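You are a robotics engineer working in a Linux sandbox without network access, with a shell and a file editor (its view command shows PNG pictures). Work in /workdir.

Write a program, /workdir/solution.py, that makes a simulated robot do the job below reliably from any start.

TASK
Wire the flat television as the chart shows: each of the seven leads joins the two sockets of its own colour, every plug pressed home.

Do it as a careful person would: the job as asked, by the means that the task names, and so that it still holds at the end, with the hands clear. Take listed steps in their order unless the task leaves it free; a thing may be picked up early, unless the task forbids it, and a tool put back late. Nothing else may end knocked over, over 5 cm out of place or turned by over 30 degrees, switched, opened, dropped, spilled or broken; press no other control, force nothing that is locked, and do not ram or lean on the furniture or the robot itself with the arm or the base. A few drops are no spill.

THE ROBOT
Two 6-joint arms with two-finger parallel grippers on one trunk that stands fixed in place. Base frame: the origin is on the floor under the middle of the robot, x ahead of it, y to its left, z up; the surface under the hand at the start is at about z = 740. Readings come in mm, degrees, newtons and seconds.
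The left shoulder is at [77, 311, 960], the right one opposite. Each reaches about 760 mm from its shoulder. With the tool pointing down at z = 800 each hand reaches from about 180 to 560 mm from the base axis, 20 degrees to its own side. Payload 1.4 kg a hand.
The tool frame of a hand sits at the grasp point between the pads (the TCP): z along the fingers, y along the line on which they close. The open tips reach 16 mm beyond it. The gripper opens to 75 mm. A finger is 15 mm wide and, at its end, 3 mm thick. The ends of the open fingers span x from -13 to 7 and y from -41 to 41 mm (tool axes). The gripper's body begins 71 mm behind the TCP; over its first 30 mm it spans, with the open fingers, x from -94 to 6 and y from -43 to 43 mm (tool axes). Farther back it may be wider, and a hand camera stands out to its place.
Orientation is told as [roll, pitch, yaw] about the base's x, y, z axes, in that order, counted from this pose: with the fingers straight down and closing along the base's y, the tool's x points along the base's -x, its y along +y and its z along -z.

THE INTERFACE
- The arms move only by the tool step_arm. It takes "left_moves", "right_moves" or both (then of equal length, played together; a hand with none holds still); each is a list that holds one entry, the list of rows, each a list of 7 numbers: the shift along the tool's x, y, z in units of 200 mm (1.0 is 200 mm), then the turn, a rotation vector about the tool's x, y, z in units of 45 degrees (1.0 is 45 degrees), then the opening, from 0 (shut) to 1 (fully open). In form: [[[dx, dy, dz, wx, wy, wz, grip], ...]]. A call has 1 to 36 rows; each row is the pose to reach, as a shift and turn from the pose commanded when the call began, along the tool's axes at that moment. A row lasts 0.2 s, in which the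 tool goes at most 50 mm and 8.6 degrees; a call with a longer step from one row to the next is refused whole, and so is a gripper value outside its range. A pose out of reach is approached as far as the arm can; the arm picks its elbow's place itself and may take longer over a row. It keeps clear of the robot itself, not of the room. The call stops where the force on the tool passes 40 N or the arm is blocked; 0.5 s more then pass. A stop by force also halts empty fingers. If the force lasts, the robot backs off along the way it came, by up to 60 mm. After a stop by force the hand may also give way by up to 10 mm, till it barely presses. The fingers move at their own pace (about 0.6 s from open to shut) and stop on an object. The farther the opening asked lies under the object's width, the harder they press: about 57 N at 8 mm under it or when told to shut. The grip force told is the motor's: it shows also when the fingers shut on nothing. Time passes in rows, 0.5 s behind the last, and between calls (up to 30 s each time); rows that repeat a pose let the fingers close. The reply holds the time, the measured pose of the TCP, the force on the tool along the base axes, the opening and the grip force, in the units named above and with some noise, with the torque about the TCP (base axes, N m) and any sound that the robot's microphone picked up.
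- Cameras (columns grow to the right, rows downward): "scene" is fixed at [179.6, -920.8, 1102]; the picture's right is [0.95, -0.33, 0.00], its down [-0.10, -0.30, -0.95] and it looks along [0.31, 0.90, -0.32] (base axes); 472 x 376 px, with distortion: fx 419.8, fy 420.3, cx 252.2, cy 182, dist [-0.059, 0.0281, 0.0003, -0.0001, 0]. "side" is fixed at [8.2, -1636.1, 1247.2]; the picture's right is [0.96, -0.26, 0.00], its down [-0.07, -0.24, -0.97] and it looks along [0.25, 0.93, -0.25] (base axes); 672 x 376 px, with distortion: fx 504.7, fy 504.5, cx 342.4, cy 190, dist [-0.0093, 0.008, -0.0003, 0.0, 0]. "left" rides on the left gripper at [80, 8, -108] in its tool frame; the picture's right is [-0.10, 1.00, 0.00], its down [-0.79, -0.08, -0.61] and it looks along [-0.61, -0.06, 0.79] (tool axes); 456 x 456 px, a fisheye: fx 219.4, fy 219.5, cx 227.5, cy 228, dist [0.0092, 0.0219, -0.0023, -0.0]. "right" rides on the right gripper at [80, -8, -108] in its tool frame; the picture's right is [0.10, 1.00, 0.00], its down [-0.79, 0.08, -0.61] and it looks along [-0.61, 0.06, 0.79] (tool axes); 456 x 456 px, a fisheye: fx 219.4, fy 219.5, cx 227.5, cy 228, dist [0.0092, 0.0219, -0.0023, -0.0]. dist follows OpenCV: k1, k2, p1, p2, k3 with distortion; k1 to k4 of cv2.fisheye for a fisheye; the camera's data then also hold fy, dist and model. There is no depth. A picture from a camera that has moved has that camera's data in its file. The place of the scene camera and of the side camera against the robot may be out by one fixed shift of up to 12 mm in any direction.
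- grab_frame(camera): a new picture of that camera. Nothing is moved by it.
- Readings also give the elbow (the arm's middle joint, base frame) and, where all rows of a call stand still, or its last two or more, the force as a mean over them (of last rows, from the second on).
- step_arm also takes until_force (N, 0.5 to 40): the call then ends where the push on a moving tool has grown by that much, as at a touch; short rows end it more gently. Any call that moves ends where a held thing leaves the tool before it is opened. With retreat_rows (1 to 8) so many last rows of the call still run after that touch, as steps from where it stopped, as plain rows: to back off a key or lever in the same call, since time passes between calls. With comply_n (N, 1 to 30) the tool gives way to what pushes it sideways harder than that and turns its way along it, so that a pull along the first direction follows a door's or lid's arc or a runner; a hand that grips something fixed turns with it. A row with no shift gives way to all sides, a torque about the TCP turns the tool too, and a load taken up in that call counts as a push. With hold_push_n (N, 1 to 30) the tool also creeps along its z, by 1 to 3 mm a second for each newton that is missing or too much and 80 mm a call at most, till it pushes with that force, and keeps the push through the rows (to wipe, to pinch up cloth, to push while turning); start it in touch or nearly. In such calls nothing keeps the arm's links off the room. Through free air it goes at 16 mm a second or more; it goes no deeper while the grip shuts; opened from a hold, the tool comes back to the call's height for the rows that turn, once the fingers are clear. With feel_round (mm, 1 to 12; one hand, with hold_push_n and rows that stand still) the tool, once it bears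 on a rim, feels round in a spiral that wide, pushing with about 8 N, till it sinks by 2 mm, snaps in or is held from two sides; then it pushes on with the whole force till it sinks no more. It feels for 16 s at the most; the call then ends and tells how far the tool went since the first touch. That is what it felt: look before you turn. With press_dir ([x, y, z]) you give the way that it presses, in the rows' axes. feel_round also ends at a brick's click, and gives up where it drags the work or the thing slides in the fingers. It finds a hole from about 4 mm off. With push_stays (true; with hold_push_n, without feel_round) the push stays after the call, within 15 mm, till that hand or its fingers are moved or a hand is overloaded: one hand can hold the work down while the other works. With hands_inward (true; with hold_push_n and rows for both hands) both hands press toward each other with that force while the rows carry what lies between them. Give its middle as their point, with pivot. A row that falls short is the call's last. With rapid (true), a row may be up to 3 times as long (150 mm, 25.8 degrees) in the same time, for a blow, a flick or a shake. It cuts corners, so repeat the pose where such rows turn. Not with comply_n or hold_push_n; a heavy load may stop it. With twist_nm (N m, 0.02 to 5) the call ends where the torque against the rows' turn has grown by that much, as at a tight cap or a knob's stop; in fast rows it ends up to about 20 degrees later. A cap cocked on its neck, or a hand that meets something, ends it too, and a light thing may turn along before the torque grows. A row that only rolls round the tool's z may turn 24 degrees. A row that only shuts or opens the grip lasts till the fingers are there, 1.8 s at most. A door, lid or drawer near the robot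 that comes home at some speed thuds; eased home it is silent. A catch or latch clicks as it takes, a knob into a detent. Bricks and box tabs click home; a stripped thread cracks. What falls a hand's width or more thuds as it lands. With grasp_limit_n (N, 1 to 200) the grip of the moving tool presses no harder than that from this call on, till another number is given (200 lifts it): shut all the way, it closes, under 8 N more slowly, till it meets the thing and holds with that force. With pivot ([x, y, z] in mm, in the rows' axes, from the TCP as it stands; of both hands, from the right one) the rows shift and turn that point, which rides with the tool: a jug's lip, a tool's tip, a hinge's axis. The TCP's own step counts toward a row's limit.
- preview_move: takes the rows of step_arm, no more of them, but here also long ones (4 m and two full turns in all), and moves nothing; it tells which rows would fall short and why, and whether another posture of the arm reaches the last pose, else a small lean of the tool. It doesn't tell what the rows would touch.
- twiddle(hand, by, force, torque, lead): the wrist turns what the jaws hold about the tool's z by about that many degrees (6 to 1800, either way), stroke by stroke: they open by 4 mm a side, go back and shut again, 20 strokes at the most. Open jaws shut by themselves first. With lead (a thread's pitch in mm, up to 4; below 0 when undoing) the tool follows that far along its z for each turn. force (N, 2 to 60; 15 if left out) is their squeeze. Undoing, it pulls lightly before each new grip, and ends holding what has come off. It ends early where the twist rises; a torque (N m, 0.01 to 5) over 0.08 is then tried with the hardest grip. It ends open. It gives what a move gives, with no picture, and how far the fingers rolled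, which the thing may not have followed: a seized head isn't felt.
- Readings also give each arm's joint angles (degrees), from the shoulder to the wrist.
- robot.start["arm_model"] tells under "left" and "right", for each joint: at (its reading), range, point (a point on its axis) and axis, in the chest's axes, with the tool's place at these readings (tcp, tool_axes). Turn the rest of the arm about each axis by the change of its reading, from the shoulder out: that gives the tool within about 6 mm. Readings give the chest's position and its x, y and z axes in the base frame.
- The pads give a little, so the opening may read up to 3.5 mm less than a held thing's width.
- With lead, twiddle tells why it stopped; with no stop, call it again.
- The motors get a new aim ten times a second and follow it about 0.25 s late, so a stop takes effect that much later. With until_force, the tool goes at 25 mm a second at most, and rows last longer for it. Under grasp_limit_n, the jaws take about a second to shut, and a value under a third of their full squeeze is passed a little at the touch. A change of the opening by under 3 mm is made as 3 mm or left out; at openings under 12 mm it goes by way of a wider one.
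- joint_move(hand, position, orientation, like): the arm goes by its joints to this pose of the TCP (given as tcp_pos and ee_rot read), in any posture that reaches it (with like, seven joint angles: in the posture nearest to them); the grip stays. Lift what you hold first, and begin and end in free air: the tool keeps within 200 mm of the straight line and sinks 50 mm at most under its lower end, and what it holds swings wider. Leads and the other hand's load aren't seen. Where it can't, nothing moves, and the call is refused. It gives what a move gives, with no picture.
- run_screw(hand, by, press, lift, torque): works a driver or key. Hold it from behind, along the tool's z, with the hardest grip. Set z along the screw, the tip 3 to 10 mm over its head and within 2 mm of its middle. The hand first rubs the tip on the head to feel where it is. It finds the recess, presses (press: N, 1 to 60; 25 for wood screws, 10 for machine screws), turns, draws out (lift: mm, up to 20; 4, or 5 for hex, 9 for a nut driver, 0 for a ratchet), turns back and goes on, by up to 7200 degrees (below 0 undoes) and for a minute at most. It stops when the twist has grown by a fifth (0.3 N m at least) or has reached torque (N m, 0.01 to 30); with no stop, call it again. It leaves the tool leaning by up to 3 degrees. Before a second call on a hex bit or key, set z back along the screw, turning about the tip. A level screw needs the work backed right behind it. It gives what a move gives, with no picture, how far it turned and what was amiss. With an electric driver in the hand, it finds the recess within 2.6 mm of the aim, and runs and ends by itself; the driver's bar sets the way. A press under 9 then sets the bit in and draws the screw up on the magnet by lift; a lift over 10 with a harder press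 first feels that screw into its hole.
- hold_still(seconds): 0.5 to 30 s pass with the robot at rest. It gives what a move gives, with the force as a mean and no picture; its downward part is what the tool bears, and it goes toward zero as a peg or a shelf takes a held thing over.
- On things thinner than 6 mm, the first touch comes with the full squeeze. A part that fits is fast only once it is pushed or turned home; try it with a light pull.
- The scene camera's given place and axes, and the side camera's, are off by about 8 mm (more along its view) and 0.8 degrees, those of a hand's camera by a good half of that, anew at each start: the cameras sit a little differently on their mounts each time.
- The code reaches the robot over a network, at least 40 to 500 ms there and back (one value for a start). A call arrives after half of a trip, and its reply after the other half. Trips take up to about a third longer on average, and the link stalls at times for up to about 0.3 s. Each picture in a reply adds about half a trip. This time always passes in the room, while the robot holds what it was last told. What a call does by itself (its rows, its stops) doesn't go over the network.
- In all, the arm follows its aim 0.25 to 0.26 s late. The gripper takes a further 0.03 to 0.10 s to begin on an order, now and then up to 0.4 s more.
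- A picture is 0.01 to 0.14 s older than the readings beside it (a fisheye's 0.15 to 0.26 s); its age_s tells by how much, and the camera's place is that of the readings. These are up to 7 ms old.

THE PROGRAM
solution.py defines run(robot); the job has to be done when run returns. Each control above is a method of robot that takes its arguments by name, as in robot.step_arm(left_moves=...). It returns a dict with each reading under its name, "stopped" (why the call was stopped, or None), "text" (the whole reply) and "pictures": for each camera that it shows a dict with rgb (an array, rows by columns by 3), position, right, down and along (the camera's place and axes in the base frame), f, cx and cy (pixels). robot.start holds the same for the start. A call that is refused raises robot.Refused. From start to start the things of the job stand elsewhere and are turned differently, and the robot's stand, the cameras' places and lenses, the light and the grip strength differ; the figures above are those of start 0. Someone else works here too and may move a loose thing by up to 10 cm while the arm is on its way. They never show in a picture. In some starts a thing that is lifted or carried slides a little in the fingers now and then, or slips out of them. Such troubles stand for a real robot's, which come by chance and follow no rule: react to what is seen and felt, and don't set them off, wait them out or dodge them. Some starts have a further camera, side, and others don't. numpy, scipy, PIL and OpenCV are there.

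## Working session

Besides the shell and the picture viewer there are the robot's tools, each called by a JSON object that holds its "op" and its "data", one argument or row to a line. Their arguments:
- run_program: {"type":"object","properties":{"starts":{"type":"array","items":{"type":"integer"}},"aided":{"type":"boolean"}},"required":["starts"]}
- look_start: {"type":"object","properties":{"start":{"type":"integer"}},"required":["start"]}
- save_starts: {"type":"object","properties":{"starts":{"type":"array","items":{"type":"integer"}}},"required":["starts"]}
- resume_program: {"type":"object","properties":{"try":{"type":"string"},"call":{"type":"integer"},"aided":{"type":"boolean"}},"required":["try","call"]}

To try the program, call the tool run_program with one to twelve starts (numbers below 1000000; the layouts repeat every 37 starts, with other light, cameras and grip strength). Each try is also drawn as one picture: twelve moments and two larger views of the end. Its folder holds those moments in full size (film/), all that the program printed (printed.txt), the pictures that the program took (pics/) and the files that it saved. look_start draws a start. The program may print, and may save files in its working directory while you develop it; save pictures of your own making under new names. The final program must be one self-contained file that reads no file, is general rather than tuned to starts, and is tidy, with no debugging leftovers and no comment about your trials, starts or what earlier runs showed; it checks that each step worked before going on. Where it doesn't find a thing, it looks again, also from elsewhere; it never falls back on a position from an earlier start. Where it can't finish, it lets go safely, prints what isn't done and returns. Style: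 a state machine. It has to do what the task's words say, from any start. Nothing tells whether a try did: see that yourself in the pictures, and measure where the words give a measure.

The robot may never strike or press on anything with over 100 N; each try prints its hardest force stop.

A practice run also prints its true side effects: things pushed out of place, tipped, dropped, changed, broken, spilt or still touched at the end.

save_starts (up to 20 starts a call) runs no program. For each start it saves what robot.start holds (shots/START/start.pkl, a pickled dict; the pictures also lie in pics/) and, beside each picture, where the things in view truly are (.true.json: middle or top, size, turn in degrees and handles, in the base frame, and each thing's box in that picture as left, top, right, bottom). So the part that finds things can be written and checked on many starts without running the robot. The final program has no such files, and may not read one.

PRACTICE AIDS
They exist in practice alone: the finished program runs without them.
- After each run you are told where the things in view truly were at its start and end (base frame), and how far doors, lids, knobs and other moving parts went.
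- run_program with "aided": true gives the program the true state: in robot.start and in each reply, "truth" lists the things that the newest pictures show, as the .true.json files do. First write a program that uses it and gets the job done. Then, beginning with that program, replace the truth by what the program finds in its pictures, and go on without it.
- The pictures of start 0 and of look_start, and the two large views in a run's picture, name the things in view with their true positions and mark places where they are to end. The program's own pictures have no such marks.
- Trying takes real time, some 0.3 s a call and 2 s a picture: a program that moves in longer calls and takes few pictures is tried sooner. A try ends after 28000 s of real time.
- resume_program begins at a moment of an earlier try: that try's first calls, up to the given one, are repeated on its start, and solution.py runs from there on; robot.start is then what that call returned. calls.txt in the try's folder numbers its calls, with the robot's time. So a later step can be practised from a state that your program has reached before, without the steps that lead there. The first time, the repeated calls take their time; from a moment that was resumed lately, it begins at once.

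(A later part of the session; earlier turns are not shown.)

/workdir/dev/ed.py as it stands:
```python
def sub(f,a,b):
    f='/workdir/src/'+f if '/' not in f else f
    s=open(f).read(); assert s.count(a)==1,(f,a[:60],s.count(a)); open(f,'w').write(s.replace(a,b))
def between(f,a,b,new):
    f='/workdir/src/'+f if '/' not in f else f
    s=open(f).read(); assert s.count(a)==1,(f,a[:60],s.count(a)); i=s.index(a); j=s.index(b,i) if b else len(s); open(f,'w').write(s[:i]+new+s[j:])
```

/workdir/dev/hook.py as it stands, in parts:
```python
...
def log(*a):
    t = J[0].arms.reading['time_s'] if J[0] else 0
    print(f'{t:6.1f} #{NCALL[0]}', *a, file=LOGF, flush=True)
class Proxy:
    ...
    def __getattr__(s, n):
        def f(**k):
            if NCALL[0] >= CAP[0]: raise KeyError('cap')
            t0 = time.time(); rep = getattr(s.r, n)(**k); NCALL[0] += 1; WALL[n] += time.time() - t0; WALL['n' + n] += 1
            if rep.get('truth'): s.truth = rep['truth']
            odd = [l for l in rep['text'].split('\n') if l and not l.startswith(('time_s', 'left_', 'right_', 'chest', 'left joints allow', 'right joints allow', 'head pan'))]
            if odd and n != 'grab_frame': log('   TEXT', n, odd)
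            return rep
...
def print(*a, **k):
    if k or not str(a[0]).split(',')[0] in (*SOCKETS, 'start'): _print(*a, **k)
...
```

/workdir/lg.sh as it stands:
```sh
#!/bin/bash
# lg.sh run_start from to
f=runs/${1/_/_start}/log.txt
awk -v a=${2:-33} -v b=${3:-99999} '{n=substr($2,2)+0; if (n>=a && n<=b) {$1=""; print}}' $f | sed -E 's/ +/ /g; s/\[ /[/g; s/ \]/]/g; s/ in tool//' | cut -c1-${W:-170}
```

{"op": "run_program", "data": {
  "starts": [0,1,3,4,5,7,8,10,11,12,13,14],
  "aided": true
}}

```text
start 0: the program ran to its end; ended at 746 s after 330 calls; force stops 1, the hardest at 40 N; side effects: none; picture: runs/024_start0/film.png
truly, at the start (base frame, mm): brown lead middle [603.0, -294.0, 744.0]; brown plug middle [500.0, -335.0, 748.0], turned -69.0 degrees; brown plug middle [706.0, -254.0, 748.0], turned -69.0 degrees; orange lead middle [415.0, 338.0, 744.0]; orange plug middle [306.0, 286.0, 748.0], turned -64.0 degrees; orange plug middle [524.0, 391.0, 748.0], turned -64.0 degrees; red lead middle [591.0, -430.0, 744.0]; red plug middle [470.0, -473.0, 748.0], turned -71.0 degrees; red plug middle [712.0, -388.0, 748.0], turned -71.0 degrees; blue lead middle [479.0, 258.0, 744.0]; blue plug middle [357.0, 267.0, 748.0], turned -94.0 degrees; blue plug middle [600.0, 248.0, 748.0], turned -94.0 degrees; yellow lead middle [538.0, 290.0, 744.0]; yellow plug middle [410.0, 295.0, 748.0], turned -92.0 degrees; yellow plug middle [666.0, 287.0, 748.0], turned -92.0 degrees; white lead middle [489.0, -271.0, 744.0]
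truly, at the end (base frame, mm): brown lead middle [603.0, -294.0, 744.0]; brown plug middle [500.0, -335.0, 748.0], turned -69.0 degrees; brown plug middle [706.0, -254.0, 748.0], turned -69.0 degrees; orange lead middle [485.0, -41.0, 784.0]; orange plug middle [490.0, -62.0, 770.0], turned 69.0 degrees; orange plug middle [552.0, -92.0, 766.0], turned -19.0 degrees; red lead middle [591.0, -430.0, 744.0]; red plug middle [470.0, -473.0, 748.0], turned -71.0 degrees; red plug middle [712.0, -388.0, 748.0], turned -71.0 degrees; blue lead middle [479.0, 258.0, 744.0]; blue plug middle [357.0, 267.0, 748.0], turned -94.0 degrees; blue plug middle [600.0, 248.0, 748.0], turned -94.0 degrees; yellow lead middle [538.0, 290.0, 744.0]; yellow plug middle [410.0, 295.0, 748.0], turned -92.0 degrees; yellow plug middle [666.0, 287.0, 748.0], turned -92.0 degrees; white lead middle [489.0, -271.0, 744.0]
KeyError('cap')
seated 1 cpu 89

start 1: the program ran to its end; ended at 629 s after 330 calls; force stops 0; side effects: flat green lead is still touched; picture: runs/024_start1/film.png
truly, at the start (base frame, mm): brown lead middle [459.0, -244.0, 744.0]; brown plug middle [353.0, -213.0, 748.0], turned -106.0 degrees; brown plug middle [565.0, -275.0, 748.0], turned -106.0 degrees; orange lead middle [474.0, 483.0, 744.0]; orange plug middle [354.0, 487.0, 748.0], turned -96.0 degrees; orange plug middle [595.0, 489.0, 748.0], turned -86.0 degrees; red lead middle [442.0, -355.0, 744.0]; red plug middle [315.0, -370.0, 748.0], turned -83.0 degrees; red plug middle [570.0, -340.0, 748.0], turned -83.0 degrees; blue lead middle [421.0, 333.0, 744.0]; blue plug middle [308.0, 380.0, 748.0], turned -113.0 degrees; blue plug middle [533.0, 285.0, 748.0], turned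 -113.0 degrees; yellow lead middle [322.0, 399.0, 744.0]; yellow plug middle [194.0, 406.0, 748.0], turned -93.0 degrees; yellow plug middle [450.0, 393.0, 748.0], turned -93.0 degrees; white lead middle [407.0, -151.0, 744.0]
truly, at the end (base frame, mm): brown lead middle [459.0, -244.0, 744.0]; brown plug middle [353.0, -213.0, 748.0], turned -106.0 degrees; brown plug middle [565.0, -275.0, 748.0], turned -106.0 degrees; orange lead middle [474.0, 489.0, 744.0]; orange plug middle [353.0, 487.0, 748.0], turned -90.0 degrees; orange plug middle [595.0, 489.0, 748.0], turned -92.0 degrees; red lead middle [442.0, -355.0, 744.0]; red plug middle [315.0, -370.0, 748.0], turned -83.0 degrees; red plug middle [570.0, -340.0, 748.0], turned -83.0 degrees; blue lead middle [417.0, 358.0, 744.0]; blue plug middle [330.0, 442.0, 748.0], turned -144.0 degrees; blue plug middle [518.0, 290.0, 748.0], turned -120.0 degrees; yellow lead middle [312.0, 408.0, 744.0]; yellow plug middle [184.0, 407.0, 748.0], turned -87.0 degrees; yellow plug middle [439.0, 396.0, 748.0], turned -98.0 degrees; white lead middle [407.0, -151.0, 744.0]
KeyError('cap')
seated 0 cpu 59

start 3: the program ran to its end; ended at 657 s after 330 calls; force stops 0; side effects: flat red a is still touched; flat red lead is still touched; picture: runs/024_start3/film.png
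truly, at the start (base frame, mm): brown lead middle [314.0, -205.0, 744.0]; brown plug middle [206.0, -185.0, 748.0], turned -100.0 degrees; brown plug middle [423.0, -224.0, 748.0], turned -100.0 degrees; orange lead middle [319.0, 539.0, 744.0]; orange plug middle [198.0, 542.0, 748.0], turned -92.0 degrees; orange plug middle [440.0, 535.0, 748.0], turned -92.0 degrees; red lead middle [508.0, -277.0, 744.0]; red plug middle [380.0, -278.0, 748.0], turned -90.0 degrees; red plug middle [636.0, -276.0, 748.0], turned -90.0 degrees; blue lead middle [301.0, 358.0, 744.0]; blue plug middle [180.0, 354.0, 748.0], turned -88.0 degrees; blue plug middle [423.0, 362.0, 748.0], turned -88.0 degrees; yellow lead middle [338.0, 382.0, 744.0]; yellow plug middle [210.0, 389.0, 748.0], turned -93.0 degrees; yellow plug middle [466.0, 374.0, 748.0], turned -93.0 degrees; white lead middle [393.0, -183.0, 744.0]
truly, at the end (base frame, mm): brown lead middle [314.0, -205.0, 744.0]; brown plug middle [206.0, -185.0, 748.0], turned -100.0 degrees; brown plug middle [423.0, -224.0, 748.0], turned -100.0 degrees; orange lead middle [319.0, 539.0, 744.0]; orange plug middle [440.0, 535.0, 748.0], turned -92.0 degrees; red lead middle [419.0, 149.0, 834.0]; red plug middle [400.0, 193.0, 801.0], turned 172.0 degrees; red plug middle [390.0, 75.0, 786.0], turned -5.0 degrees; blue lead middle [301.0, 358.0, 744.0]; blue plug middle [180.0, 354.0, 748.0], turned -88.0 degrees; blue plug middle [423.0, 362.0, 748.0], turned -88.0 degrees; yellow lead middle [338.0, 382.0, 744.0]; yellow plug middle [210.0, 389.0, 748.0], turned -93.0 degrees; yellow plug middle [466.0, 374.0, 748.0], turned -93.0 degrees; white lead middle [393.0, -183.0, 744.0]; white plug middle [278.0, -142.0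, 748.0], turned -110.0 degrees
KeyError('cap')
seated 3 cpu 100

start 4: the program ran to its end; ended at 703 s after 330 calls; force stops 1, the hardest at 40 N; side effects: none; picture: runs/024_start4/film.png
truly, at the start (base frame, mm): brown lead middle [494.0, -366.0, 744.0]; brown plug middle [384.0, -377.0, 748.0], turned -84.0 degrees; brown plug middle [604.0, -354.0, 748.0], turned -84.0 degrees; orange lead middle [408.0, 375.0, 744.0]; orange plug middle [297.0, 327.0, 748.0], turned -66.0 degrees; orange plug middle [518.0, 424.0, 748.0], turned -66.0 degrees; red lead middle [600.0, -383.0, 744.0]; red plug middle [472.0, -375.0, 748.0], turned -93.0 degrees; red plug middle [728.0, -390.0, 748.0], turned -93.0 degrees; blue lead middle [506.0, 258.0, 744.0]; blue plug middle [384.0, 263.0, 748.0], turned -93.0 degrees; blue plug middle [627.0, 252.0, 748.0], turned -93.0 degrees; yellow lead middle [508.0, 301.0, 744.0]; yellow plug middle [380.0, 311.0, 748.0], turned -100.0 degrees; yellow plug middle [637.0, 297.0, 748.0], turned -95.0 degrees; white lead middle [417.0, -255.0, 744.0]
truly, at the end (base frame, mm): brown lead middle [494.0, -366.0, 744.0]; brown plug middle [384.0, -377.0, 748.0], turned -84.0 degrees; brown plug middle [604.0, -354.0, 748.0], turned -84.0 degrees; orange lead middle [365.0, 308.0, 753.0]; orange plug middle [442.0, 283.0, 750.0], turned -121.0 degrees; orange plug middle [370.0, 335.0, 749.0], turned -94.0 degrees; red lead middle [600.0, -383.0, 744.0]; red plug middle [472.0, -375.0, 748.0], turned -93.0 degrees; red plug middle [728.0, -390.0, 748.0], turned -93.0 degrees; blue lead middle [506.0, 258.0, 744.0]; blue plug middle [384.0, 263.0, 748.0], turned -93.0 degrees; blue plug middle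 [627.0, 252.0, 748.0], turned -93.0 degrees; yellow lead middle [507.0, 300.0, 743.0]; yellow plug middle [379.0, 307.0, 749.0], turned -100.0 degrees; yellow plug middle [636.0, 298.0, 748.0], turned -93.0 degrees; white lead middle [399.0, -280.0, 756.0]
KeyError('cap')
seated 0 cpu 142

start 5: the program ran to its end; ended at 693 s after 331 calls; force stops 2, the hardest at 40 N; side effects: flat orange lead is still touched; picture: runs/024_start5/film.png
truly, at the start (base frame, mm): brown lead middle [416.0, -224.0, 744.0]; brown plug middle [307.0, -204.0, 748.0], turned -101.0 degrees; brown plug middle [524.0, -246.0, 748.0], turned -104.0 degrees; orange lead middle [320.0, 538.0, 744.0]; orange plug middle [201.0, 559.0, 748.0], turned -100.0 degrees; orange plug middle [439.0, 517.0, 748.0], turned -100.0 degrees; red lead middle [319.0, -259.0, 744.0]; red plug middle [192.0, -275.0, 748.0], turned -83.0 degrees; red plug middle [446.0, -244.0, 748.0], turned -83.0 degrees; blue lead middle [321.0, 394.0, 744.0]; blue plug middle [202.0, 419.0, 748.0], turned -104.0 degrees; blue plug middle [440.0, 364.0, 748.0], turned -107.0 degrees; yellow lead middle [433.0, 380.0, 744.0]; yellow plug middle [306.0, 376.0, 748.0], turned -80.0 degrees; yellow plug middle [560.0, 370.0, 748.0], turned -95.0 degrees; white lead middle [333.0, -169.0, 744.0]
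truly, at the end (base frame, mm): brown lead middle [416.0, -225.0, 744.0]; brown plug middle [306.0, -210.0, 748.0], turned -96.0 degrees; brown plug middle [524.0, -246.0, 748.0], turned -104.0 degrees; orange lead middle [490.0, 194.0, 868.0]; orange plug middle [514.0, 153.0, 786.0], turned -172.0 degrees; orange plug middle [520.0, 209.0, 890.0], turned 146.0 degrees; red lead middle [319.0, -259.0, 744.0]; red plug middle [192.0, -275.0, 748.0], turned -83.0 degrees; red plug middle [446.0, -244.0, 748.0], turned -83.0 degrees; blue lead middle [321.0, 394.0, 744.0]; blue plug middle [202.0, 419.0, 748.0], turned -104.0 degrees; blue plug middle [440.0, 364.0, 748.0], turned -107.0 degrees; yellow lead middle [399.0, -164.0, 748.0]; yellow plug middle [378.0, -165.0, 746.0], turned 176.0 degrees; yellow plug middle [301.0, -187.0, 750.0], turned 93.0 degrees; white lead middle [387.0, -201.0, 762.0]
KeyError('cap')
seated 2 cpu 114

start 7: the program ran to its end; ended at 651 s after 330 calls; force stops 0; side effects: none; picture: runs/024_start7/film.png
truly, at the start (base frame, mm): brown lead middle [418.0, -269.0, 744.0]; brown plug middle [309.0, -254.0, 748.0], turned -98.0 degrees; brown plug middle [528.0, -283.0, 748.0], turned -98.0 degrees; orange lead middle [521.0, 533.0, 744.0]; orange plug middle [401.0, 548.0, 748.0], turned -97.0 degrees; orange plug middle [641.0, 518.0, 748.0], turned -97.0 degrees; red lead middle [369.0, -348.0, 744.0]; red plug middle [241.0, -363.0, 748.0], turned -83.0 degrees; red plug middle [496.0, -333.0, 748.0], turned -83.0 degrees; blue lead middle [377.0, 386.0, 744.0]; blue plug middle [256.0, 404.0, 748.0], turned -99.0 degrees; blue plug middle [497.0, 367.0, 748.0], turned -99.0 degrees; yellow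 lead middle [354.0, 435.0, 744.0]; yellow plug middle [227.0, 456.0, 748.0], turned -100.0 degrees; yellow plug middle [480.0, 414.0, 748.0], turned -100.0 degrees; white lead middle [366.0, -176.0, 744.0]
truly, at the end (base frame, mm): brown lead middle [418.0, -269.0, 744.0]; brown plug middle [309.0, -254.0, 748.0], turned -98.0 degrees; brown plug middle [528.0, -283.0, 748.0], turned -98.0 degrees; orange lead middle [521.0, 533.0, 744.0]; orange plug middle [401.0, 548.0, 748.0], turned -97.0 degrees; orange plug middle [641.0, 518.0, 748.0], turned -97.0 degrees; red lead middle [369.0, -348.0, 744.0]; red plug middle [241.0, -363.0, 748.0], turned -83.0 degrees; red plug middle [496.0, -333.0, 748.0], turned -83.0 degrees; blue lead middle [377.0, 386.0, 744.0]; blue plug middle [256.0, 404.0, 748.0], turned -99.0 degrees; blue plug middle [497.0, 367.0, 748.0], turned -99.0 degrees; yellow lead middle [503.0, -10.0, 814.0]; yellow plug middle [489.0, -12.0, 774.0], turned -148.0 degrees; yellow plug middle [461.0, -46.0, 786.0], turned 4.0 degrees; white lead middle [398.0, -189.0, 744.0]
KeyError('cap')
seated 1 cpu 117

start 8: the program ran to its end; ended at 663 s after 330 calls; force stops 0; side effects: flat yellow a is still touched; flat yellow lead is still touched; picture: runs/024_start8/film.png
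truly, at the start (base frame, mm): brown lead middle [375.0, -212.0, 744.0]; brown plug middle [281.0, -154.0, 748.0], turned -122.0 degrees; brown plug middle [469.0, -271.0, 748.0], turned -122.0 degrees; orange lead middle [510.0, 512.0, 744.0]; orange plug middle [391.0, 533.0, 748.0], turned -100.0 degrees; orange plug middle [629.0, 491.0, 748.0], turned -100.0 degrees; red lead middle [464.0, -290.0, 744.0]; red plug middle [339.0, -317.0, 748.0], turned -78.0 degrees; red plug middle [589.0, -264.0, 748.0], turned -78.0 degrees; blue lead middle [397.0, 357.0, 744.0]; blue plug middle [275.0, 352.0, 748.0], turned -89.0 degrees; blue plug middle [518.0, 356.0, 748.0], turned -94.0 degrees; yellow lead middle [463.0, 356.0, 744.0]; yellow plug middle [342.0, 315.0, 748.0], turned -73.0 degrees; yellow plug middle [583.0, 402.0, 748.0], turned -68.0 degrees; white lead middle [533.0, -209.0, 744.0]
truly, at the end (base frame, mm): brown lead middle [375.0, -212.0, 744.0]; brown plug middle [281.0, -154.0, 748.0], turned -122.0 degrees; brown plug middle [469.0, -271.0, 748.0], turned -122.0 degrees; orange lead middle [510.0, 512.0, 744.0]; orange plug middle [391.0, 533.0, 748.0], turned -100.0 degrees; orange plug middle [629.0, 491.0, 748.0], turned -100.0 degrees; red lead middle [464.0, -290.0, 744.0]; red plug middle [339.0, -317.0, 748.0], turned -78.0 degrees; red plug middle [589.0, -264.0, 748.0], turned -78.0 degrees; blue lead middle [608.0, 30.0, 781.0]; blue plug middle [619.0, 89.0, 787.0], turned 0.0 degrees; blue plug middle [602.0, 23.0, 776.0], turned 2.0 degrees; yellow lead middle [485.0, -56.0, 850.0]; yellow plug middle [417.0, -87.0, 801.0], turned -4.0 degrees; yellow plug middle [536.0, -62.0, 786.0], turned -179.0 degrees; white lead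 middle [533.0, -209.0, 744.0]
KeyError('cap')
seated 2 cpu 83

start 10: the program ran to its end; ended at 627 s after 330 calls; force stops 0; side effects: flat yellow lead is still touched; picture: runs/024_start10/film.png
truly, at the start (base frame, mm): brown lead middle [403.0, -258.0, 744.0]; brown plug middle [296.0, -233.0, 748.0], turned -98.0 degrees; brown plug middle [509.0, -287.0, 748.0], turned -103.0 degrees; orange lead middle [599.0, 423.0, 744.0]; orange plug middle [480.0, 440.0, 748.0], turned -98.0 degrees; orange plug middle [719.0, 406.0, 748.0], turned -98.0 degrees; red lead middle [503.0, -306.0, 744.0]; red plug middle [377.0, -330.0, 748.0], turned -79.0 degrees; red plug middle [629.0, -283.0, 748.0], turned -79.0 degrees; blue lead middle [536.0, 284.0, 744.0]; blue plug middle [414.0, 292.0, 748.0], turned -94.0 degrees; blue plug middle [657.0, 276.0, 748.0], turned -94.0 degrees; yellow lead middle [408.0, 319.0, 744.0]; yellow plug middle [281.0, 304.0, 748.0], turned -83.0 degrees; yellow plug middle [535.0, 335.0, 748.0], turned -83.0 degrees; white lead middle [424.0, -255.0, 745.0]
truly, at the end (base frame, mm): brown lead middle [403.0, -258.0, 744.0]; brown plug middle [296.0, -233.0, 748.0], turned -98.0 degrees; brown plug middle [509.0, -287.0, 748.0], turned -103.0 degrees; orange lead middle [599.0, 423.0, 744.0]; orange plug middle [480.0, 440.0, 748.0], turned -98.0 degrees; orange plug middle [719.0, 406.0, 748.0], turned -98.0 degrees; red lead middle [503.0, -306.0, 744.0]; red plug middle [377.0, -330.0, 748.0], turned -79.0 degrees; red plug middle [629.0, -283.0, 748.0], turned -79.0 degrees; blue lead middle [520.0, -4.0, 789.0]; blue plug middle [497.0, -6.0, 775.0], turned -148.0 degrees; blue plug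 middle [537.0, 59.0, 787.0], turned -12.0 degrees; yellow lead middle [399.0, -66.0, 1021.0]; yellow plug middle [401.0, -73.0, 922.0], turned -68.0 degrees; yellow plug middle [364.0, -124.0, 1039.0], turned -147.0 degrees; white lead middle [424.0, -255.0, 745.0]
KeyError('cap')
seated 1 cpu 101

start 11: the program ran to its end; ended at 858 s after 330 calls; force stops 2, the hardest at 47 N; side effects: flat white b is still touched; picture: runs/024_start11/film.png
truly, at the start (base frame, mm): brown lead middle [567.0, -304.0, 744.0]; brown plug middle [461.0, -334.0, 748.0], turned -74.0 degrees; brown plug middle [674.0, -274.0, 748.0], turned -74.0 degrees; orange lead middle [568.0, 309.0, 744.0]; orange plug middle [448.0, 325.0, 748.0], turned -98.0 degrees; orange plug middle [688.0, 292.0, 748.0], turned -98.0 degrees; red lead middle [546.0, -378.0, 744.0]; red plug middle [429.0, -430.0, 748.0], turned -66.0 degrees; red plug middle [663.0, -326.0, 748.0], turned -66.0 degrees; blue lead middle [515.0, 269.0, 744.0]; blue plug middle [393.0, 267.0, 748.0], turned -90.0 degrees; blue plug middle [636.0, 271.0, 748.0], turned -90.0 degrees; yellow lead middle [417.0, 281.0, 745.0]; yellow plug middle [293.0, 312.0, 748.0], turned -99.0 degrees; yellow plug middle [536.0, 234.0, 748.0], turned -116.0 degrees; white lead middle [500.0, -275.0, 744.0]
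truly, at the end (base frame, mm): brown lead middle [566.0, -306.0, 743.0]; brown plug middle [459.0, -334.0, 749.0], turned -76.0 degrees; brown plug middle [672.0, -276.0, 748.0], turned -75.0 degrees; orange lead middle [568.0, 309.0, 744.0]; orange plug middle [448.0, 325.0, 748.0], turned -98.0 degrees; orange plug middle [688.0, 292.0, 748.0], turned -98.0 degrees; red lead middle [426.0, -103.0, 778.0]; red plug middle [438.0, -99.0, 775.0], turned 171.0 degrees; red plug middle [524.0, -122.0, 773.0], turned 4.0 degrees; blue lead middle [515.0, 269.0, 744.0]; blue plug middle [393.0, 267.0, 748.0], turned -90.0 degrees; blue plug middle [636.0, 271.0, 748.0], turned -90.0 degrees; yellow lead middle [417.0, 281.0, 745.0]; yellow plug middle [293.0, 312.0, 748.0], turned -99.0 degrees; yellow plug middle [536.0, 234.0, 748.0], turned -116.0 degrees; white lead middle [391.0, -319.0, 747.0]
KeyError('cap')
seated 1 cpu 155

start 12: the program ran to its end; ended at 602 s after 330 calls; force stops 0; side effects: flat blue lead is still touched; picture: runs/024_start12/film.png
truly, at the start (base frame, mm): brown lead middle [540.0, -261.0, 744.0]; brown plug middle [429.0, -265.0, 748.0], turned -88.0 degrees; brown plug middle [650.0, -257.0, 748.0], turned -88.0 degrees; orange lead middle [401.0, 413.0, 744.0]; orange plug middle [281.0, 400.0, 748.0], turned -84.0 degrees; orange plug middle [521.0, 427.0, 748.0], turned -84.0 degrees; red lead middle [468.0, -364.0, 744.0]; red plug middle [340.0, -361.0, 748.0], turned -91.0 degrees; red plug middle [596.0, -367.0, 748.0], turned -91.0 degrees; blue lead middle [550.0, 366.0, 744.0]; blue plug middle [435.0, 329.0, 748.0], turned -82.0 degrees; blue plug middle [653.0, 427.0, 748.0], turned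 -53.0 degrees; yellow lead middle [531.0, 364.0, 745.0]; yellow plug middle [409.0, 400.0, 748.0], turned -105.0 degrees; yellow plug middle [653.0, 322.0, 748.0], turned -110.0 degrees; white lead middle [460.0, -194.0, 744.0]
truly, at the end (base frame, mm): brown lead middle [540.0, -261.0, 744.0]; brown plug middle [429.0, -265.0, 748.0], turned -88.0 degrees; brown plug middle [650.0, -257.0, 748.0], turned -88.0 degrees; orange lead middle [401.0, 414.0, 744.0]; orange plug middle [281.0, 400.0, 748.0], turned -84.0 degrees; orange plug middle [521.0, 427.0, 748.0], turned -83.0 degrees; red lead middle [468.0, -364.0, 744.0]; red plug middle [340.0, -361.0, 748.0], turned -91.0 degrees; red plug middle [596.0, -367.0, 748.0], turned -91.0 degrees; blue lead middle [398.0, 61.0, 985.0]; blue plug middle [352.0, 42.0, 999.0], turned -70.0 degrees; blue plug middle [411.0, 71.0, 874.0], turned -61.0 degrees; yellow lead middle [533.0, 332.0, 746.0]; yellow plug middle [427.0, 404.0, 746.0], turned 152.0 degrees; yellow plug middle [623.0, 242.0, 746.0], turned 104.0 degrees; white lead middle [460.0, -194.0, 744.0]
KeyError('cap')
seated 1 cpu 114

start 13: the program ran to its end; ended at 604 s after 330 calls; force stops 1, the hardest at 40 N; side effects: flat blue a is still touched; flat blue lead is still touched; picture: runs/024_start13/film.png
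truly, at the start (base frame, mm): brown lead middle [405.0, -212.0, 744.0]; brown plug middle [296.0, -231.0, 748.0], turned -80.0 degrees; brown plug middle [514.0, -193.0, 748.0], turned -80.0 degrees; orange lead middle [503.0, 548.0, 744.0]; orange plug middle [398.0, 607.0, 748.0], turned -119.0 degrees; orange plug middle [609.0, 489.0, 748.0], turned -119.0 degrees; red lead middle [557.0, -284.0, 744.0]; red plug middle [444.0, -226.0, 748.0], turned -117.0 degrees; red plug middle [671.0, -343.0, 748.0], turned -117.0 degrees; blue lead middle [423.0, 383.0, 744.0]; blue plug middle [302.0, 396.0, 748.0], turned -96.0 degrees; blue plug middle [544.0, 368.0, 748.0], turned -97.0 degrees; yellow lead middle [550.0, 421.0, 744.0]; yellow plug middle [422.0, 421.0, 748.0], turned -90.0 degrees; yellow plug middle [678.0, 420.0, 748.0], turned -90.0 degrees; white lead middle [384.0, -130.0, 744.0]
truly, at the end (base frame, mm): brown lead middle [405.0, -212.0, 744.0]; brown plug middle [296.0, -231.0, 748.0], turned -80.0 degrees; brown plug middle [514.0, -193.0, 748.0], turned -80.0 degrees; orange lead middle [503.0, 548.0, 744.0]; orange plug middle [398.0, 607.0, 748.0], turned -119.0 degrees; orange plug middle [609.0, 489.0, 748.0], turned -119.0 degrees; red lead middle [557.0, -284.0, 744.0]; red plug middle [444.0, -226.0, 748.0], turned -117.0 degrees; red plug middle [671.0, -343.0, 748.0], turned -117.0 degrees; blue lead middle [510.0, -18.0, 892.0]; blue plug middle [508.0, 21.0, 800.0], turned 177.0 degrees; blue plug middle [512.0, -64.0, 872.0], turned 119.0 degrees; yellow lead middle [550.0, 421.0, 744.0]; yellow plug middle [422.0, 421.0, 748.0], turned -90.0 degrees; yellow plug middle [678.0, 420.0, 748.0], turned -90.0 degrees; white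 lead middle [384.0, -130.0, 744.0]
KeyError('cap')
seated 0 cpu 106

start 14: the program ran to its end; ended at 702 s after 330 calls; force stops 2, the hardest at 40 N; side effects: flat brown a is still touched; flat brown lead is still touched; picture: runs/024_start14/film.png
truly, at the start (base frame, mm): brown lead middle [376.0, -233.0, 744.0]; brown plug middle [266.0, -243.0, 748.0], turned -84.0 degrees; brown plug middle [486.0, -221.0, 748.0], turned -84.0 degrees; orange lead middle [525.0, 432.0, 745.0]; orange plug middle [405.0, 438.0, 748.0], turned -95.0 degrees; orange plug middle [645.0, 438.0, 748.0], turned -82.0 degrees; red lead middle [531.0, -348.0, 744.0]; red plug middle [405.0, -327.0, 748.0], turned -100.0 degrees; red plug middle [657.0, -370.0, 748.0], turned -100.0 degrees; blue lead middle [407.0, 345.0, 744.0]; blue plug middle [285.0, 349.0, 748.0], turned -92.0 degrees; blue plug middle [528.0, 340.0, 748.0], turned -92.0 degrees; yellow lead middle [498.0, 416.0, 744.0]; yellow plug middle [396.0, 358.0, 748.0], turned -84.0 degrees; yellow plug middle [541.0, 525.0, 748.0], turned -6.0 degrees; white lead middle [543.0, -142.0, 744.0]
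truly, at the end (base frame, mm): brown lead middle [324.0, 53.0, 985.0]; brown plug middle [323.0, 51.0, 889.0], turned 31.0 degrees; brown plug middle [357.0, 106.0, 1000.0], turned -86.0 degrees; orange lead middle [525.0, 432.0, 745.0]; orange plug middle [405.0, 438.0, 748.0], turned -95.0 degrees; orange plug middle [645.0, 438.0, 748.0], turned -82.0 degrees; red lead middle [317.0, 368.0, 749.0]; red plug middle [336.0, 360.0, 748.0], turned 92.0 degrees; red plug middle [307.0, 333.0, 749.0], turned 26.0 degrees; blue plug middle [285.0, 348.0, 748.0], turned -92.0 degrees; blue plug middle [528.0, 340.0, 748.0], turned -92.0 degrees; yellow lead middle [498.0, 416.0, 744.0]; yellow plug middle [396.0, 356.0, 748.0], turned -82.0 degrees; yellow plug middle [541.0, 525.0, 748.0], turned -6.0 degrees; white lead middle [543.0, -142.0, 744.0]; white plug middle [421.0, -153.0, 748.0], turned -85.0 degrees
KeyError('cap')
seated 0 cpu 119
```

```bash
cd /workdir; cat > sm.py <<'E'
import sys,re,glob,collections
short={'FETCH':'F','HAND_OVER':'HO','TAKE_HANGING':'TH','TAKE_STUB':'TS','SEAT':'S','UNPLUG':'U','LAY_DOWN':'LAY','INSPECT':'I','FINISH':'END','SURVEY':'SV'}
why={'not well between':'pinch','no longer there':'gone','was not found':'nolead','lies out of reach':'far','not where it should':'noplug','cannot meet':'meet','plug is out of reach':'reach','gives way':'gives','did not close':'close','made out':'tv','has shifted':'shift','does not go in':'noin','come out':'noout','left the tool':'DROP','blocked':'BLOCK','force':'FORCE'}
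tot=collections.Counter()
for d in sorted(glob.glob(f'runs/{sys.argv[1]}_start*'),key=lambda s:int(s.split('start')[1])):
    out=[];col=None;st=None
    try: lines=open(d+'/log.txt').read().split('\n')
    except: continue
    for l in lines:
        w=l.split()
        if len(w)<3: continue
        if w[2] in short:
            if w[3]!=col: col=w[3]; out.append(f'[{col}]')
            st=short[w[2]]; out.append(st+w[1]); tot[st]+=1
        elif w[2]=='SETBACK':
            k=next((v for k,v in why.items() if k in l),l[20:60]); out[-1]+='!'+k; tot[st+'!'+k]+=1
        elif w[2]=='ENTER': out[-1]+='+' if w[-1]=='True' else '-'; tot['enter'+w[-1]]+=1
        elif w[2]=='PRESS': out[-1]+='P' if w[-2]=='True' else 'p'; tot['press'+w[-2]]+=1
        elif 'heard: pop' in l or 'heard: thud' in l: out[-1]+='(pop)' if 'pop' in l else '(thud)'
        elif w[2]=='WALL' and len(sys.argv)>2: out.append(l[12:])
        elif w[2]=='Traceback' and 'cap' not in ''.join(lines[-6:]): out.append('CRASH')
    print(d.split('start')[1]+':',' '.join(out))
print(dict(sorted(tot.items())))
E
python sm.py 024; grep -h WALL runs/024_start{0,1}/log.txt
```

```text
0: [None] SV#0 [orange] F#32 HO#42 TH#57 S#75!FORCE S#86----!BLOCK TH#141 S#159+!BLOCK TS#171 S#192!BLOCK S#195!BLOCK(pop) U#199!noout U#211!noout U#223!noout [white] F#235!pinch F#253!pinch F#265!pinch F#277!pinch F#289!pinch F#301!pinch F#313!pinch F#325
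1: [None] SV#0 [green] F#32 TH#43 S#56-+p+p-+p+p--!noin S#176--+p---+p-!noin HO#285!close HO#306!close LAY#327
3: [None] SV#0 [green] F#32 HO#43 TH#68 S#88+P TS#100!close TS#115!close TS#130 S#150+p+p+p-P [red] F#208 TH#219 S#232+P TS#244!close TS#259!meet TS#285!close TS#302 S#327
4: [None] SV#0 [orange] F#32 HO#42!close HO#57!close HO#72!close HO#87!close LAY#102 F#106!pinch F#126!gone F#151!gone F#177!nolead [white] F#199 HO#210!noplug HO#219!noplug HO#223!noplug HO#227!noplug LAY#231 F#235 HO#246!noplug HO#250!noplug HO#254!noplug HO#260!noplug LAY#268 [yellow] F#272!pinch F#284!pinch F#296!pinch F#308!pinch F#320!FORCE F#330
5: [None] SV#0 [white] F#32 TH#43!noplug HO#49!noplug HO#57!noplug HO#65!noplug LAY#73 F#77 HO#88!noplug HO#96!noplug HO#109!noplug LAY#117 [yellow] F#121 HO#131 TH#153 S#171+!FORCE TS#184!close TS#199 S#214!BLOCK S#217(pop)!FORCE U#221!noout U#233!tv U#237!noout U#249!tv [orange] F#253 HO#264 TH#289 S#307+P TS#323
7: [None] SV#0 [yellow] F#32 HO#43 HO#65(thud)!DROP F#86 HO#106 TH#121!noplug TH#125!noplug HO#131!noplug HO#137!noplug LAY#146 F#150 HO#161 TH#181!gives TH#199 S#214--+!BLOCK TS#254 S#273!BLOCK S#276!BLOCK [white] F#280 HO#291!noplug HO#302!noplug HO#308!noplug HO#317!noplug LAY#326 F#330
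8: [None] SV#0 [blue] F#32 HO#43 TH#73 S#96!BLOCK S#105!BLOCK TH#120 S#133!BLOCK TS#147 S#167!BLOCK S#182!shift U#187!BLOCK U#199!BLOCK U#211!BLOCK [yellow] F#223 TH#234 S#253+!BLOCK TS#273 S#295----
10: [None] SV#0 [blue] F#32 TH#43 S#61!BLOCK TS#71!gives TS#94!close TS#111!meet U#139!BLOCK U#151!BLOCK U#163!BLOCK U#175!BLOCK [yellow] F#187 TH#198 S#218+p+p+p!shift S#272!shift HO#276!reach HO#297 HO#317
11: [None] SV#0 [white] F#32 TH#43!noplug TH#47!noplug TH#55!noplug HO#61!noplug LAY#67 F#71 HO#82!noplug HO#88!noplug HO#99!noplug HO#103!noplug LAY#109 [red] F#113 TH#124 S#137+!BLOCK TS#152 S#179!FORCE S#182!FORCE(pop) U#186!noout U#198!noout U#210!noout U#222!noout U#234!noout [brown] F#246!gone F#271!pinch F#303
12: [None] SV#0 [green] F#32 TH#43 S#56+P TS#68!close TS#88!noplug TS#99!noplug TS#115!noplug U#133!BLOCK U#146!BLOCK U#159(pop)!BLOCK U#172!noout [blue] F#184 HO#199(thud)!close HO#219!close HO#239!close HO#259!close LAY#279 F#283 HO#294!close HO#309!close HO#329
13: [None] SV#0 [green] F#32 TH#43 S#56+!FORCE TS#66!noplug TS#82!close U#105!BLOCK U#117!BLOCK U#130(pop) HO#143!gives HO#176!gives HO#194 S#214!BLOCK S#215!BLOCK TH#218!gives TH#241!close LAY#266 [blue] F#270 HO#281 TH#306 S#324
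14: [None] SV#0 [white] F#32!pinch F#54!pinch F#66!pinch F#80!pinch F#92!pinch F#104!FORCE F#116!FORCE F#128!gone [red] F#135 TH#146 S#161+P TS#173 S#190!BLOCK S#193!shift U#200(pop) HO#214!meet HO#226!noplug HO#230!noplug HO#234!noplug LAY#238 F#242!nolead F#264!nolead [brown] F#286 HO#297 TH#312 S#330
{'F': 61, 'F!FORCE': 3, 'F!gone': 4, 'F!nolead': 3, 'F!pinch': 18, 'HO': 59, 'HO!DROP': 1, 'HO!close': 12, 'HO!gives': 2, 'HO!meet': 1, 'HO!noplug': 28, 'HO!reach': 1, 'LAY': 13, 'S': 40, 'S!BLOCK': 18, 'S!FORCE': 6, 'S!noin': 2, 'S!shift': 4, 'SV': 12, 'TH': 28, 'TH!close': 1, 'TH!gives': 2, 'TH!noplug': 6, 'TS': 25, 'TS!close': 8, 'TS!gives': 1, 'TS!meet': 2, 'TS!noplug': 4, 'U': 27, 'U!BLOCK': 12, 'U!noout': 11, 'U!tv': 2, 'enterFalse': 21, 'enterTrue': 23, 'pressFalse': 12, 'pressTrue': 6}
 745.2 #330 WALL {'joint_move': 2, 'njoint_move': 2, 'step_arm': 881, 'nstep_arm': 216, 'grab_frame': 124, 'ngrab_frame': 106, 'hold_still': 22, 'nhold_still': 6}
 629.3 #330 WALL {'joint_move': 2, 'njoint_move': 2, 'step_arm': 1164, 'nstep_arm': 202, 'grab_frame': 148, 'ngrab_frame': 123, 'hold_still': 10, 'nhold_still': 3}
```

```bash
cd /workdir; grep -h "TEXT" runs/024*/log.txt | cut -d' ' -f2- | sed -E 's/^ *[0-9.]* *#[0-9]+ +TEXT //; s/[0-9]+(\.[0-9]+)?/N/g; s/left|right/H/g' | sort | uniq -c | sort -rn | cut -c1-330 | head -20; W=200 ./lg.sh 024_0 159 199 | grep -v "plug [lr]"
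```

```text
    589 step_arm ['stops so far: N, the hardest at N N']
    456 step_arm ['stops so far: N']
     45 step_arm ["H hand out of reach, approached as far as the arm can: row N (row N: the arm would meet the robot's body; short by N mm and N degrees)"]
     44 hold_still ['stops so far: N, the hardest at N N']
     44 hold_still ['stops so far: N']
     26 step_arm ['H hand out of reach, approached as far as the arm can: row N (row N: the arm would meet the other arm; short by N mm and N degrees)', 'stops so far: N, the hardest at N N']
     15 step_arm ['H hand out of reach, approached as far as the arm can: row N (row N: the arm would meet the other arm; short by N mm and N degrees)']
     12 step_arm ['stops so far: N', 'stopped in row N (H hand): the arm was blocked; the commanded pose is now the measured one']
      5 step_arm ['heard: snap', 'stops so far: N', 'stopped in row N (H hand): the arm was blocked; the commanded pose is now the measured one']
      4 step_arm ['stops so far: N, the hardest at N N', 'stopped in row N (H hand): the force on the tool passed its limit at N N (the readings are from after the stop); the commanded pose is now the measured one']
      4 step_arm ['stops so far: N, the hardest at N N', 'stopped in row N (H hand): the arm was blocked (hand on the other arm); the commanded pose is now the measured one']
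      4 step_arm ['heard: snap']
      4 step_arm ['heard: pop', 'stops so far: N, the hardest at N N']
      4 step_arm ["H hand out of reach, approached as far as the arm can: row N (row N: the arm would meet the robot's body; short by N mm and N degrees)", 'stops so far: N']
      2 step_arm ['stops so far: N, the hardest at N N', 'stopped in row N (H hand): the force on the tool passed its limit at N N (the readings are from after the stop) (hand on the other arm); the commanded pose is now the measured one']
      2 step_arm ['stops so far: N, the hardest at N N', 'stopped in row N (H hand): the arm was blocked; the commanded pose is now the measured one']
      2 step_arm ['stops so far: N', 'stopped in row N (H hand): the arm was blocked (hand on the other arm); the commanded pose is now the measured one']
      2 step_arm ['heard: snap', 'stops so far: N, the hardest at N N']
      2 step_arm ['heard: snap', 'stops so far: N, the hardest at N N', 'stopped in row N (H hand): the force on the tool passed its limit at N N (the readings are from after the stop); the commanded pose is now the measured one']
      2 step_arm ['H hand out of reach, approached as far as the arm can: row N (row N: joint N at its end (N is at the shoulder); short by N mm and N degrees)', 'stops so far: N, the hardest at N N']
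 #159 SEAT orange [('left', ('orange', 1), 0, False), ('left', ('orange', 0), -90, False)] {'right': (43, 90, 50), 'left': (0, 52, 0)}
 #159 opt 6 0.01 [550.2 -61.2 890.9 77.2 52.5 13.3] 0.1
 #160 TEXT step_arm ['stops so far: 2, the hardest at 40 N']
 #161 tip [4.9 2.7 52.6] h 54.6 rot [-12.8 11.6 0.9] true [12.7 5.7 52.9] -11.0 18
 #162 TEXT step_arm ['stops so far: 2, the hardest at 40 N']
 #163 tip [-4.8 -7.6 10.6] h 8.5 rot [-11.3 13.7 0.7] true [1.4 -8.1 10.9] -11.0 19
 #164 TEXT step_arm ['stops so far: 2, the hardest at 40 N']
 #165 tip [-3.6 -3.6 9.2] h 7.5 rot [-12. 13.8 1.4] true [2.6 -4.2 10.2] -11.0 19
 #166 TEXT step_arm ['stops so far: 2, the hardest at 40 N']
 #167 TEXT step_arm ['stops so far: 2, the hardest at 40 N']
 #167 push [2.4 3.6 -13.] F [-2.9 -1.8 15.1]
 #168 tip [-2.3 0.4 -1.9] h -2.3 rot [-0.5 1.4 0.] true [7.9 -1.4 3.] -11.0 2
 #168 ENTER ('left', ('orange', 1), 0, False) [-3.2 -2.6 0.5] (14.0, 12.0) True
 #169 TEXT step_arm ['heard: snap', 'stops so far: 3, the hardest at 40 N', 'stopped in row 6 (left hand): the arm was blocked; the commanded pose is now the measured one']
 #169 SETBACK a move was stopped (stopped in row 6 (left hand): the arm was blocked; the commanded pose is now the measured one)
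 #169 RECOVER orange {'right': (43, 90, 50), 'left': (0, 52, -1)}
 #170 TEXT step_arm ['stops so far: 3, the hardest at 40 N']
 #170 grip left 26 gap 26.0 z [542.1 32.6 798.7]
 #171 TEXT step_arm ['stops so far: 3, the hardest at 40 N']
 #171 TAKE_STUB orange [('left', ('orange', 1), 0, False), ('left', ('orange', 0), -90, False)] {'right': (43, 90, 50)}
 #171 opt 6 0.11 [502.9 79.2 910.6 76.5 77.7 15.9] 0.4
 #172 TEXT step_arm ['stops so far: 3, the hardest at 40 N']
 #173 TEXT hold_still ['stops so far: 3, the hardest at 40 N']
 #175 TEXT step_arm ['stops so far: 3, the hardest at 40 N']
 #177 TEXT step_arm ['stops so far: 3, the hardest at 40 N']
 #179 TEXT step_arm ['stops so far: 3, the hardest at 40 N']
 #181 TEXT step_arm ['stops so far: 3, the hardest at 40 N']
 #183 TEXT step_arm ['stops so far: 3, the hardest at 40 N']
 #185 TEXT step_arm ['stops so far: 3, the hardest at 40 N']
 #187 TEXT step_arm ['stops so far: 3, the hardest at 40 N']
 #189 TEXT step_arm ['stops so far: 3, the hardest at 40 N']
 #189 grip left 0 gap 12.7 z [491.1 81.3 851.4]
 #191 TEXT step_arm ['stops so far: 3, the hardest at 40 N']
 #191 grip right 10 gap 2.5 z [502.3 72.9 889.5]
 #192 TEXT step_arm ['stops so far: 3, the hardest at 40 N']
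 #192 SEAT orange [('left', ('orange', 1), 0, False), ('left', ('orange', 0), -90, False)] {'left': (0, 53, -90)}
 #193 TEXT step_arm ['stops so far: 4, the hardest at 40 N', 'stopped in row 9 (right hand): the arm was blocked (hand on the other arm); the commanded pose is now the measured one']
 #193 SETBACK a move was stopped (stopped in row 9 (right hand): the arm was blocked (hand on the other arm); the commanded pose is now the measured one)
 #193 RECOVER orange {'left': (0, 53, -90)}
 #194 TEXT step_arm ['stops so far: 4, the hardest at 40 N']
 #194 grip right 26 gap 4.6 z [480.6 -13.5 906.9]
 #195 TEXT step_arm ['stops so far: 4, the hardest at 40 N']
 #195 SEAT orange [('left', ('orange', 1), 0, False), ('left', ('orange', 0), -90, False)] {'left': (0, 53, -90)}
 #196 TEXT step_arm ['stops so far: 5, the hardest at 40 N', 'stopped in row 7 (right hand): the arm was blocked (hand on the other arm); the commanded pose is now the measured one']
 #196 SETBACK a move was stopped (stopped in row 7 (right hand): the arm was blocked (hand on the other arm); the commanded pose is now the measured one)
 #196 RECOVER orange {'left': (0, 53, -90)}
 #197 TEXT step_arm ['heard: pop', 'stops so far: 5, the hardest at 40 N']
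 #198 TEXT step_arm ['stops so far: 5, the hardest at 40 N']
 #198 grip left 48.0 gap 47.6 z [476.2 -19.2 875.4]
 #199 TEXT step_arm ['stops so far: 5, the hardest at 40 N']
 #199 UNPLUG orange [('left', ('orange', 1), 0, False), ('left', ('orange', 0), 0, False)] {}
```

```bash
cd /workdir; W=230 ./lg.sh 024_8 96 120 | grep -v "plug [lr]";  W=230 ./lg.sh 024_10 61 71 | grep -v "plug [lr]"; W=230 ./lg.sh 024_11 179 186 | grep -v "plug [lr]"
```

```text
 #96 SEAT blue [('left', ('blue', 1), 0, False), ('left', ('blue', 0), 0, False)] {'right': (44, 90, 38), 'left': (0, 53, 0)}
 #96 opt 6 0.0 [625.5 -0.9 899.8 72.3 63.7 1.4] 0.1
 #98 tip [-9.3 1. 41.1] h 36.6 rot [-11.6 14.8 -0.5] true [-14.1 2.1 40.4] -1.0 19
 #100 tip [-3.1 -3. 11.2] h 9.7 rot [-11.3 13.9 2.3] true [-7.8 -3.1 11.3] 0.0 19
 #102 tip [-2.7 -3.4 9.8] h 8.6 rot [-11.6 13.9 1.4] true [-7.7 -4.1 9.6] -1.0 19
 #104 TEXT step_arm ['stops so far: 1', 'stopped in row 22 (left hand): the arm was blocked; the commanded pose is now the measured one']
 #104 SETBACK a move was stopped (stopped in row 22 (left hand): the arm was blocked; the commanded pose is now the measured one)
 #104 RECOVER blue {'right': (44, 90, 38), 'left': (0, 53, -1)}
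 #105 TEXT step_arm ['stops so far: 1']
 #105 SEAT blue [('left', ('blue', 1), 0, False), ('left', ('blue', 0), 0, False)] {'right': (44, 90, 38), 'left': (0, 53, -1)}
 #105 opt 6 0.01 [596.3 -4.4 897.4 77.8 59.3 -0.9] 0.1
 #106 TEXT step_arm ['stops so far: 1']
 #107 tip [-3.7 4.3 37.1] h 35.4 rot [-10.4 13.5 0.8] true [-9.2 3.5 36.3] -1.0 19
 #108 TEXT step_arm ['stops so far: 1']
 #109 tip [-7.7 -1.6 2.8] h -1.0 rot [-12.7 15. 0.2] true [-12.4 -1.4 2.8] -1.0 20
 #110 TEXT step_arm ['stops so far: 1']
 #111 tip [-4.3 -1.5 4.5] h 2.5 rot [-11.7 14.4 1.6] true [-8.9 -1.3 4.7] 1.0 19
 #112 TEXT step_arm ['stops so far: 1']
 #113 tip [-5.1 -2.2 2.] h -0.4 rot [-12. 14.6 1.6] true [-10.2 -2.4 1.3] 1.0 19
 #114 TEXT step_arm ['stops so far: 1']
 #115 tip [-3.3 -1.8 5.9] h 4.4 rot [-11.7 13.9 1.4] true [-9. -2.3 5.3] 1.0 19
 #116 TEXT step_arm ['stops so far: 1']
 #117 TEXT step_arm ['stops so far: 2', 'stopped in row 22 (left hand): the arm was blocked; the commanded pose is now the measured one']
 #117 SETBACK a move was stopped (stopped in row 22 (left hand): the arm was blocked; the commanded pose is now the measured one)
 #117 RECOVER blue {'right': (44, 90, 38), 'left': (0, 53, 0)}
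 #118 TEXT step_arm ['stops so far: 2']
 #119 TEXT step_arm ['stops so far: 2']
 #119 grip left 48.0 gap 48.0 z [609.8 91. 864.3]
 #120 TEXT step_arm ['stops so far: 2']
 #120 TAKE_HANGING blue [('left', ('blue', 1), 0, False), ('left', ('blue', 0), 0, False)] {'right': (44, 90, 38)}
 #120 opt 6 0.09 [-21.1 -5.7 9.9 11.9 7.4 34.9] 0.4
 #61 SEAT blue [('right', ('blue', 1), 0, False), ('right', ('blue', 0), 90, False)] {'left': (43, 90, -89), 'right': (0, 51, -1)}
 #61 opt 6 0.01 [588.5 106.5 894.6 -81. 64.3 -7.8] 0.1
 #63 tip [-5.1 9.6 49.5] h 46.9 rot [12.5 13.8 0.] true [-14.2 15.7 50.7] -3.0 19
 #65 tip [0.3 4. 18.5] h 18.7 rot [12.3 13.3 -1.9] true [-9.1 9.1 19.7] -5.0 19
 #67 tip [-1.5 2.2 9.8] h 9.0 rot [12.6 13.7 -1.5] true [-11.2 8.2 11.1] -4.0 19
 #69 TEXT step_arm ['heard: snap', 'stops so far: 1', 'stopped in row 22 (right hand): the arm was blocked; the commanded pose is now the measured one']
 #69 SETBACK a move was stopped (stopped in row 22 (right hand): the arm was blocked; the commanded pose is now the measured one)
 #69 RECOVER blue {'left': (43, 90, -89), 'right': (0, 51, 0)}
 #70 TEXT step_arm ['stops so far: 1']
 #70 grip right 26 gap 26.3 z [560.8 8.8 802.3]
 #71 TEXT step_arm ['stops so far: 1']
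 #71 TAKE_STUB blue [('right', ('blue', 1), 0, False), ('right', ('blue', 0), 90, False)] {'left': (43, 90, -89)}
 #71 opt 6 0.01 [504.5 -33.4 901.9 -95.5 81.2 -16.1] 0.5
 #179 TEXT step_arm ['stops so far: 1']
 #179 SEAT red [('left', ('red', 0), -90, False), ('left', ('red', 1), -90, False)] {'left': (0, 48, 89)}
 #180 TEXT step_arm ['stops so far: 2, the hardest at 44 N', 'stopped in row 9 (right hand): the force on the tool passed its limit at 44 N (the readings are from after the stop) (hand on the other arm); the commanded pose is now 
 #180 SETBACK a move was stopped (stopped in row 9 (right hand): the force on the tool passed its limit at 44 N (the readings are from after the stop) (hand on the other arm); the commanded pose is now the measured one)
 #180 RECOVER red {'left': (0, 48, 89)}
 #181 TEXT step_arm ['stops so far: 2, the hardest at 44 N']
 #181 grip right 26 gap 4.2 z [437.3 -69. 929.7]
 #182 TEXT step_arm ['stops so far: 2, the hardest at 44 N']
 #182 SEAT red [('left', ('red', 0), -90, False), ('left', ('red', 1), -90, False)] {'left': (0, 48, 89)}
 #183 TEXT step_arm ['stops so far: 3, the hardest at 47 N', 'stopped in row 7 (right hand): the force on the tool passed its limit at 47 N (the readings are from after the stop) (hand on the other arm); the commanded pose is now 
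 #183 SETBACK a move was stopped (stopped in row 7 (right hand): the force on the tool passed its limit at 47 N (the readings are from after the stop) (hand on the other arm); the commanded pose is now the measured one)
 #183 RECOVER red {'left': (0, 48, 89)}
 #184 TEXT step_arm ['heard: pop', 'stops so far: 3, the hardest at 47 N']
 #185 TEXT step_arm ['stops so far: 3, the hardest at 47 N']
 #185 grip left 48.0 gap 47.7 z [454.7 -80.6 895.2]
 #186 TEXT step_arm ['stops so far: 3, the hardest at 47 N']
 #186 UNPLUG red [('left', ('red', 0), -90, False), ('left', ('red', 1), 0, False)] {}
```

```bash
cd /workdir; python - <<'E'
import sys; sys.path.insert(0,'dev')
from ed import *
sub('/workdir/dev/hook.py',"'chest', 'left joints allow'","'chest', 'stops so far', 'left joints allow'")
E
sed -i 's/| sed -E/| grep -v "TEXT [a-z_]* ..stops so far: [0-9]*\\(, the hardest at [0-9]* N\\)\\?.\\]$" | sed -E/' lg.sh; sed -i "s/s\/ in tool\/\//s\/ in tool\/\/; s\/; the commanded pose is now the measured one\/\/; s\/.stops so far[^']*., \/\//" lg.sh; cat lg.sh | tail -1; ./lg.sh 024_0 171 191; ./lg.sh 024_3 100 150 | grep -v opt; R=75 S=330 N=4 python dev/lv.py 024_0:174,184,188,190 024_3:110-114,126-130 024_12:82-87
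```

```text
awk -v a=${2:-33} -v b=${3:-99999} '{n=substr($2,2)+0; if (n>=a && n<=b) {$1=""; print}}' $f | grep -v "TEXT [a-z_]* ..stops so far: [0-9]*\(, the hardest at [0-9]* N\)\?.\]$" | sed -E 's/ +/ /g; s/\[ /[/g; s/ \]/]/g; s/ in tool//; s/; the commanded pose is now the measured one//; s/.stops so far[^']*., //' | cut -c1-${W:-170}./lg.sh: line 4: unexpected EOF while looking for matching `''
./lg.sh: line 4: unexpected EOF while looking for matching `''
```

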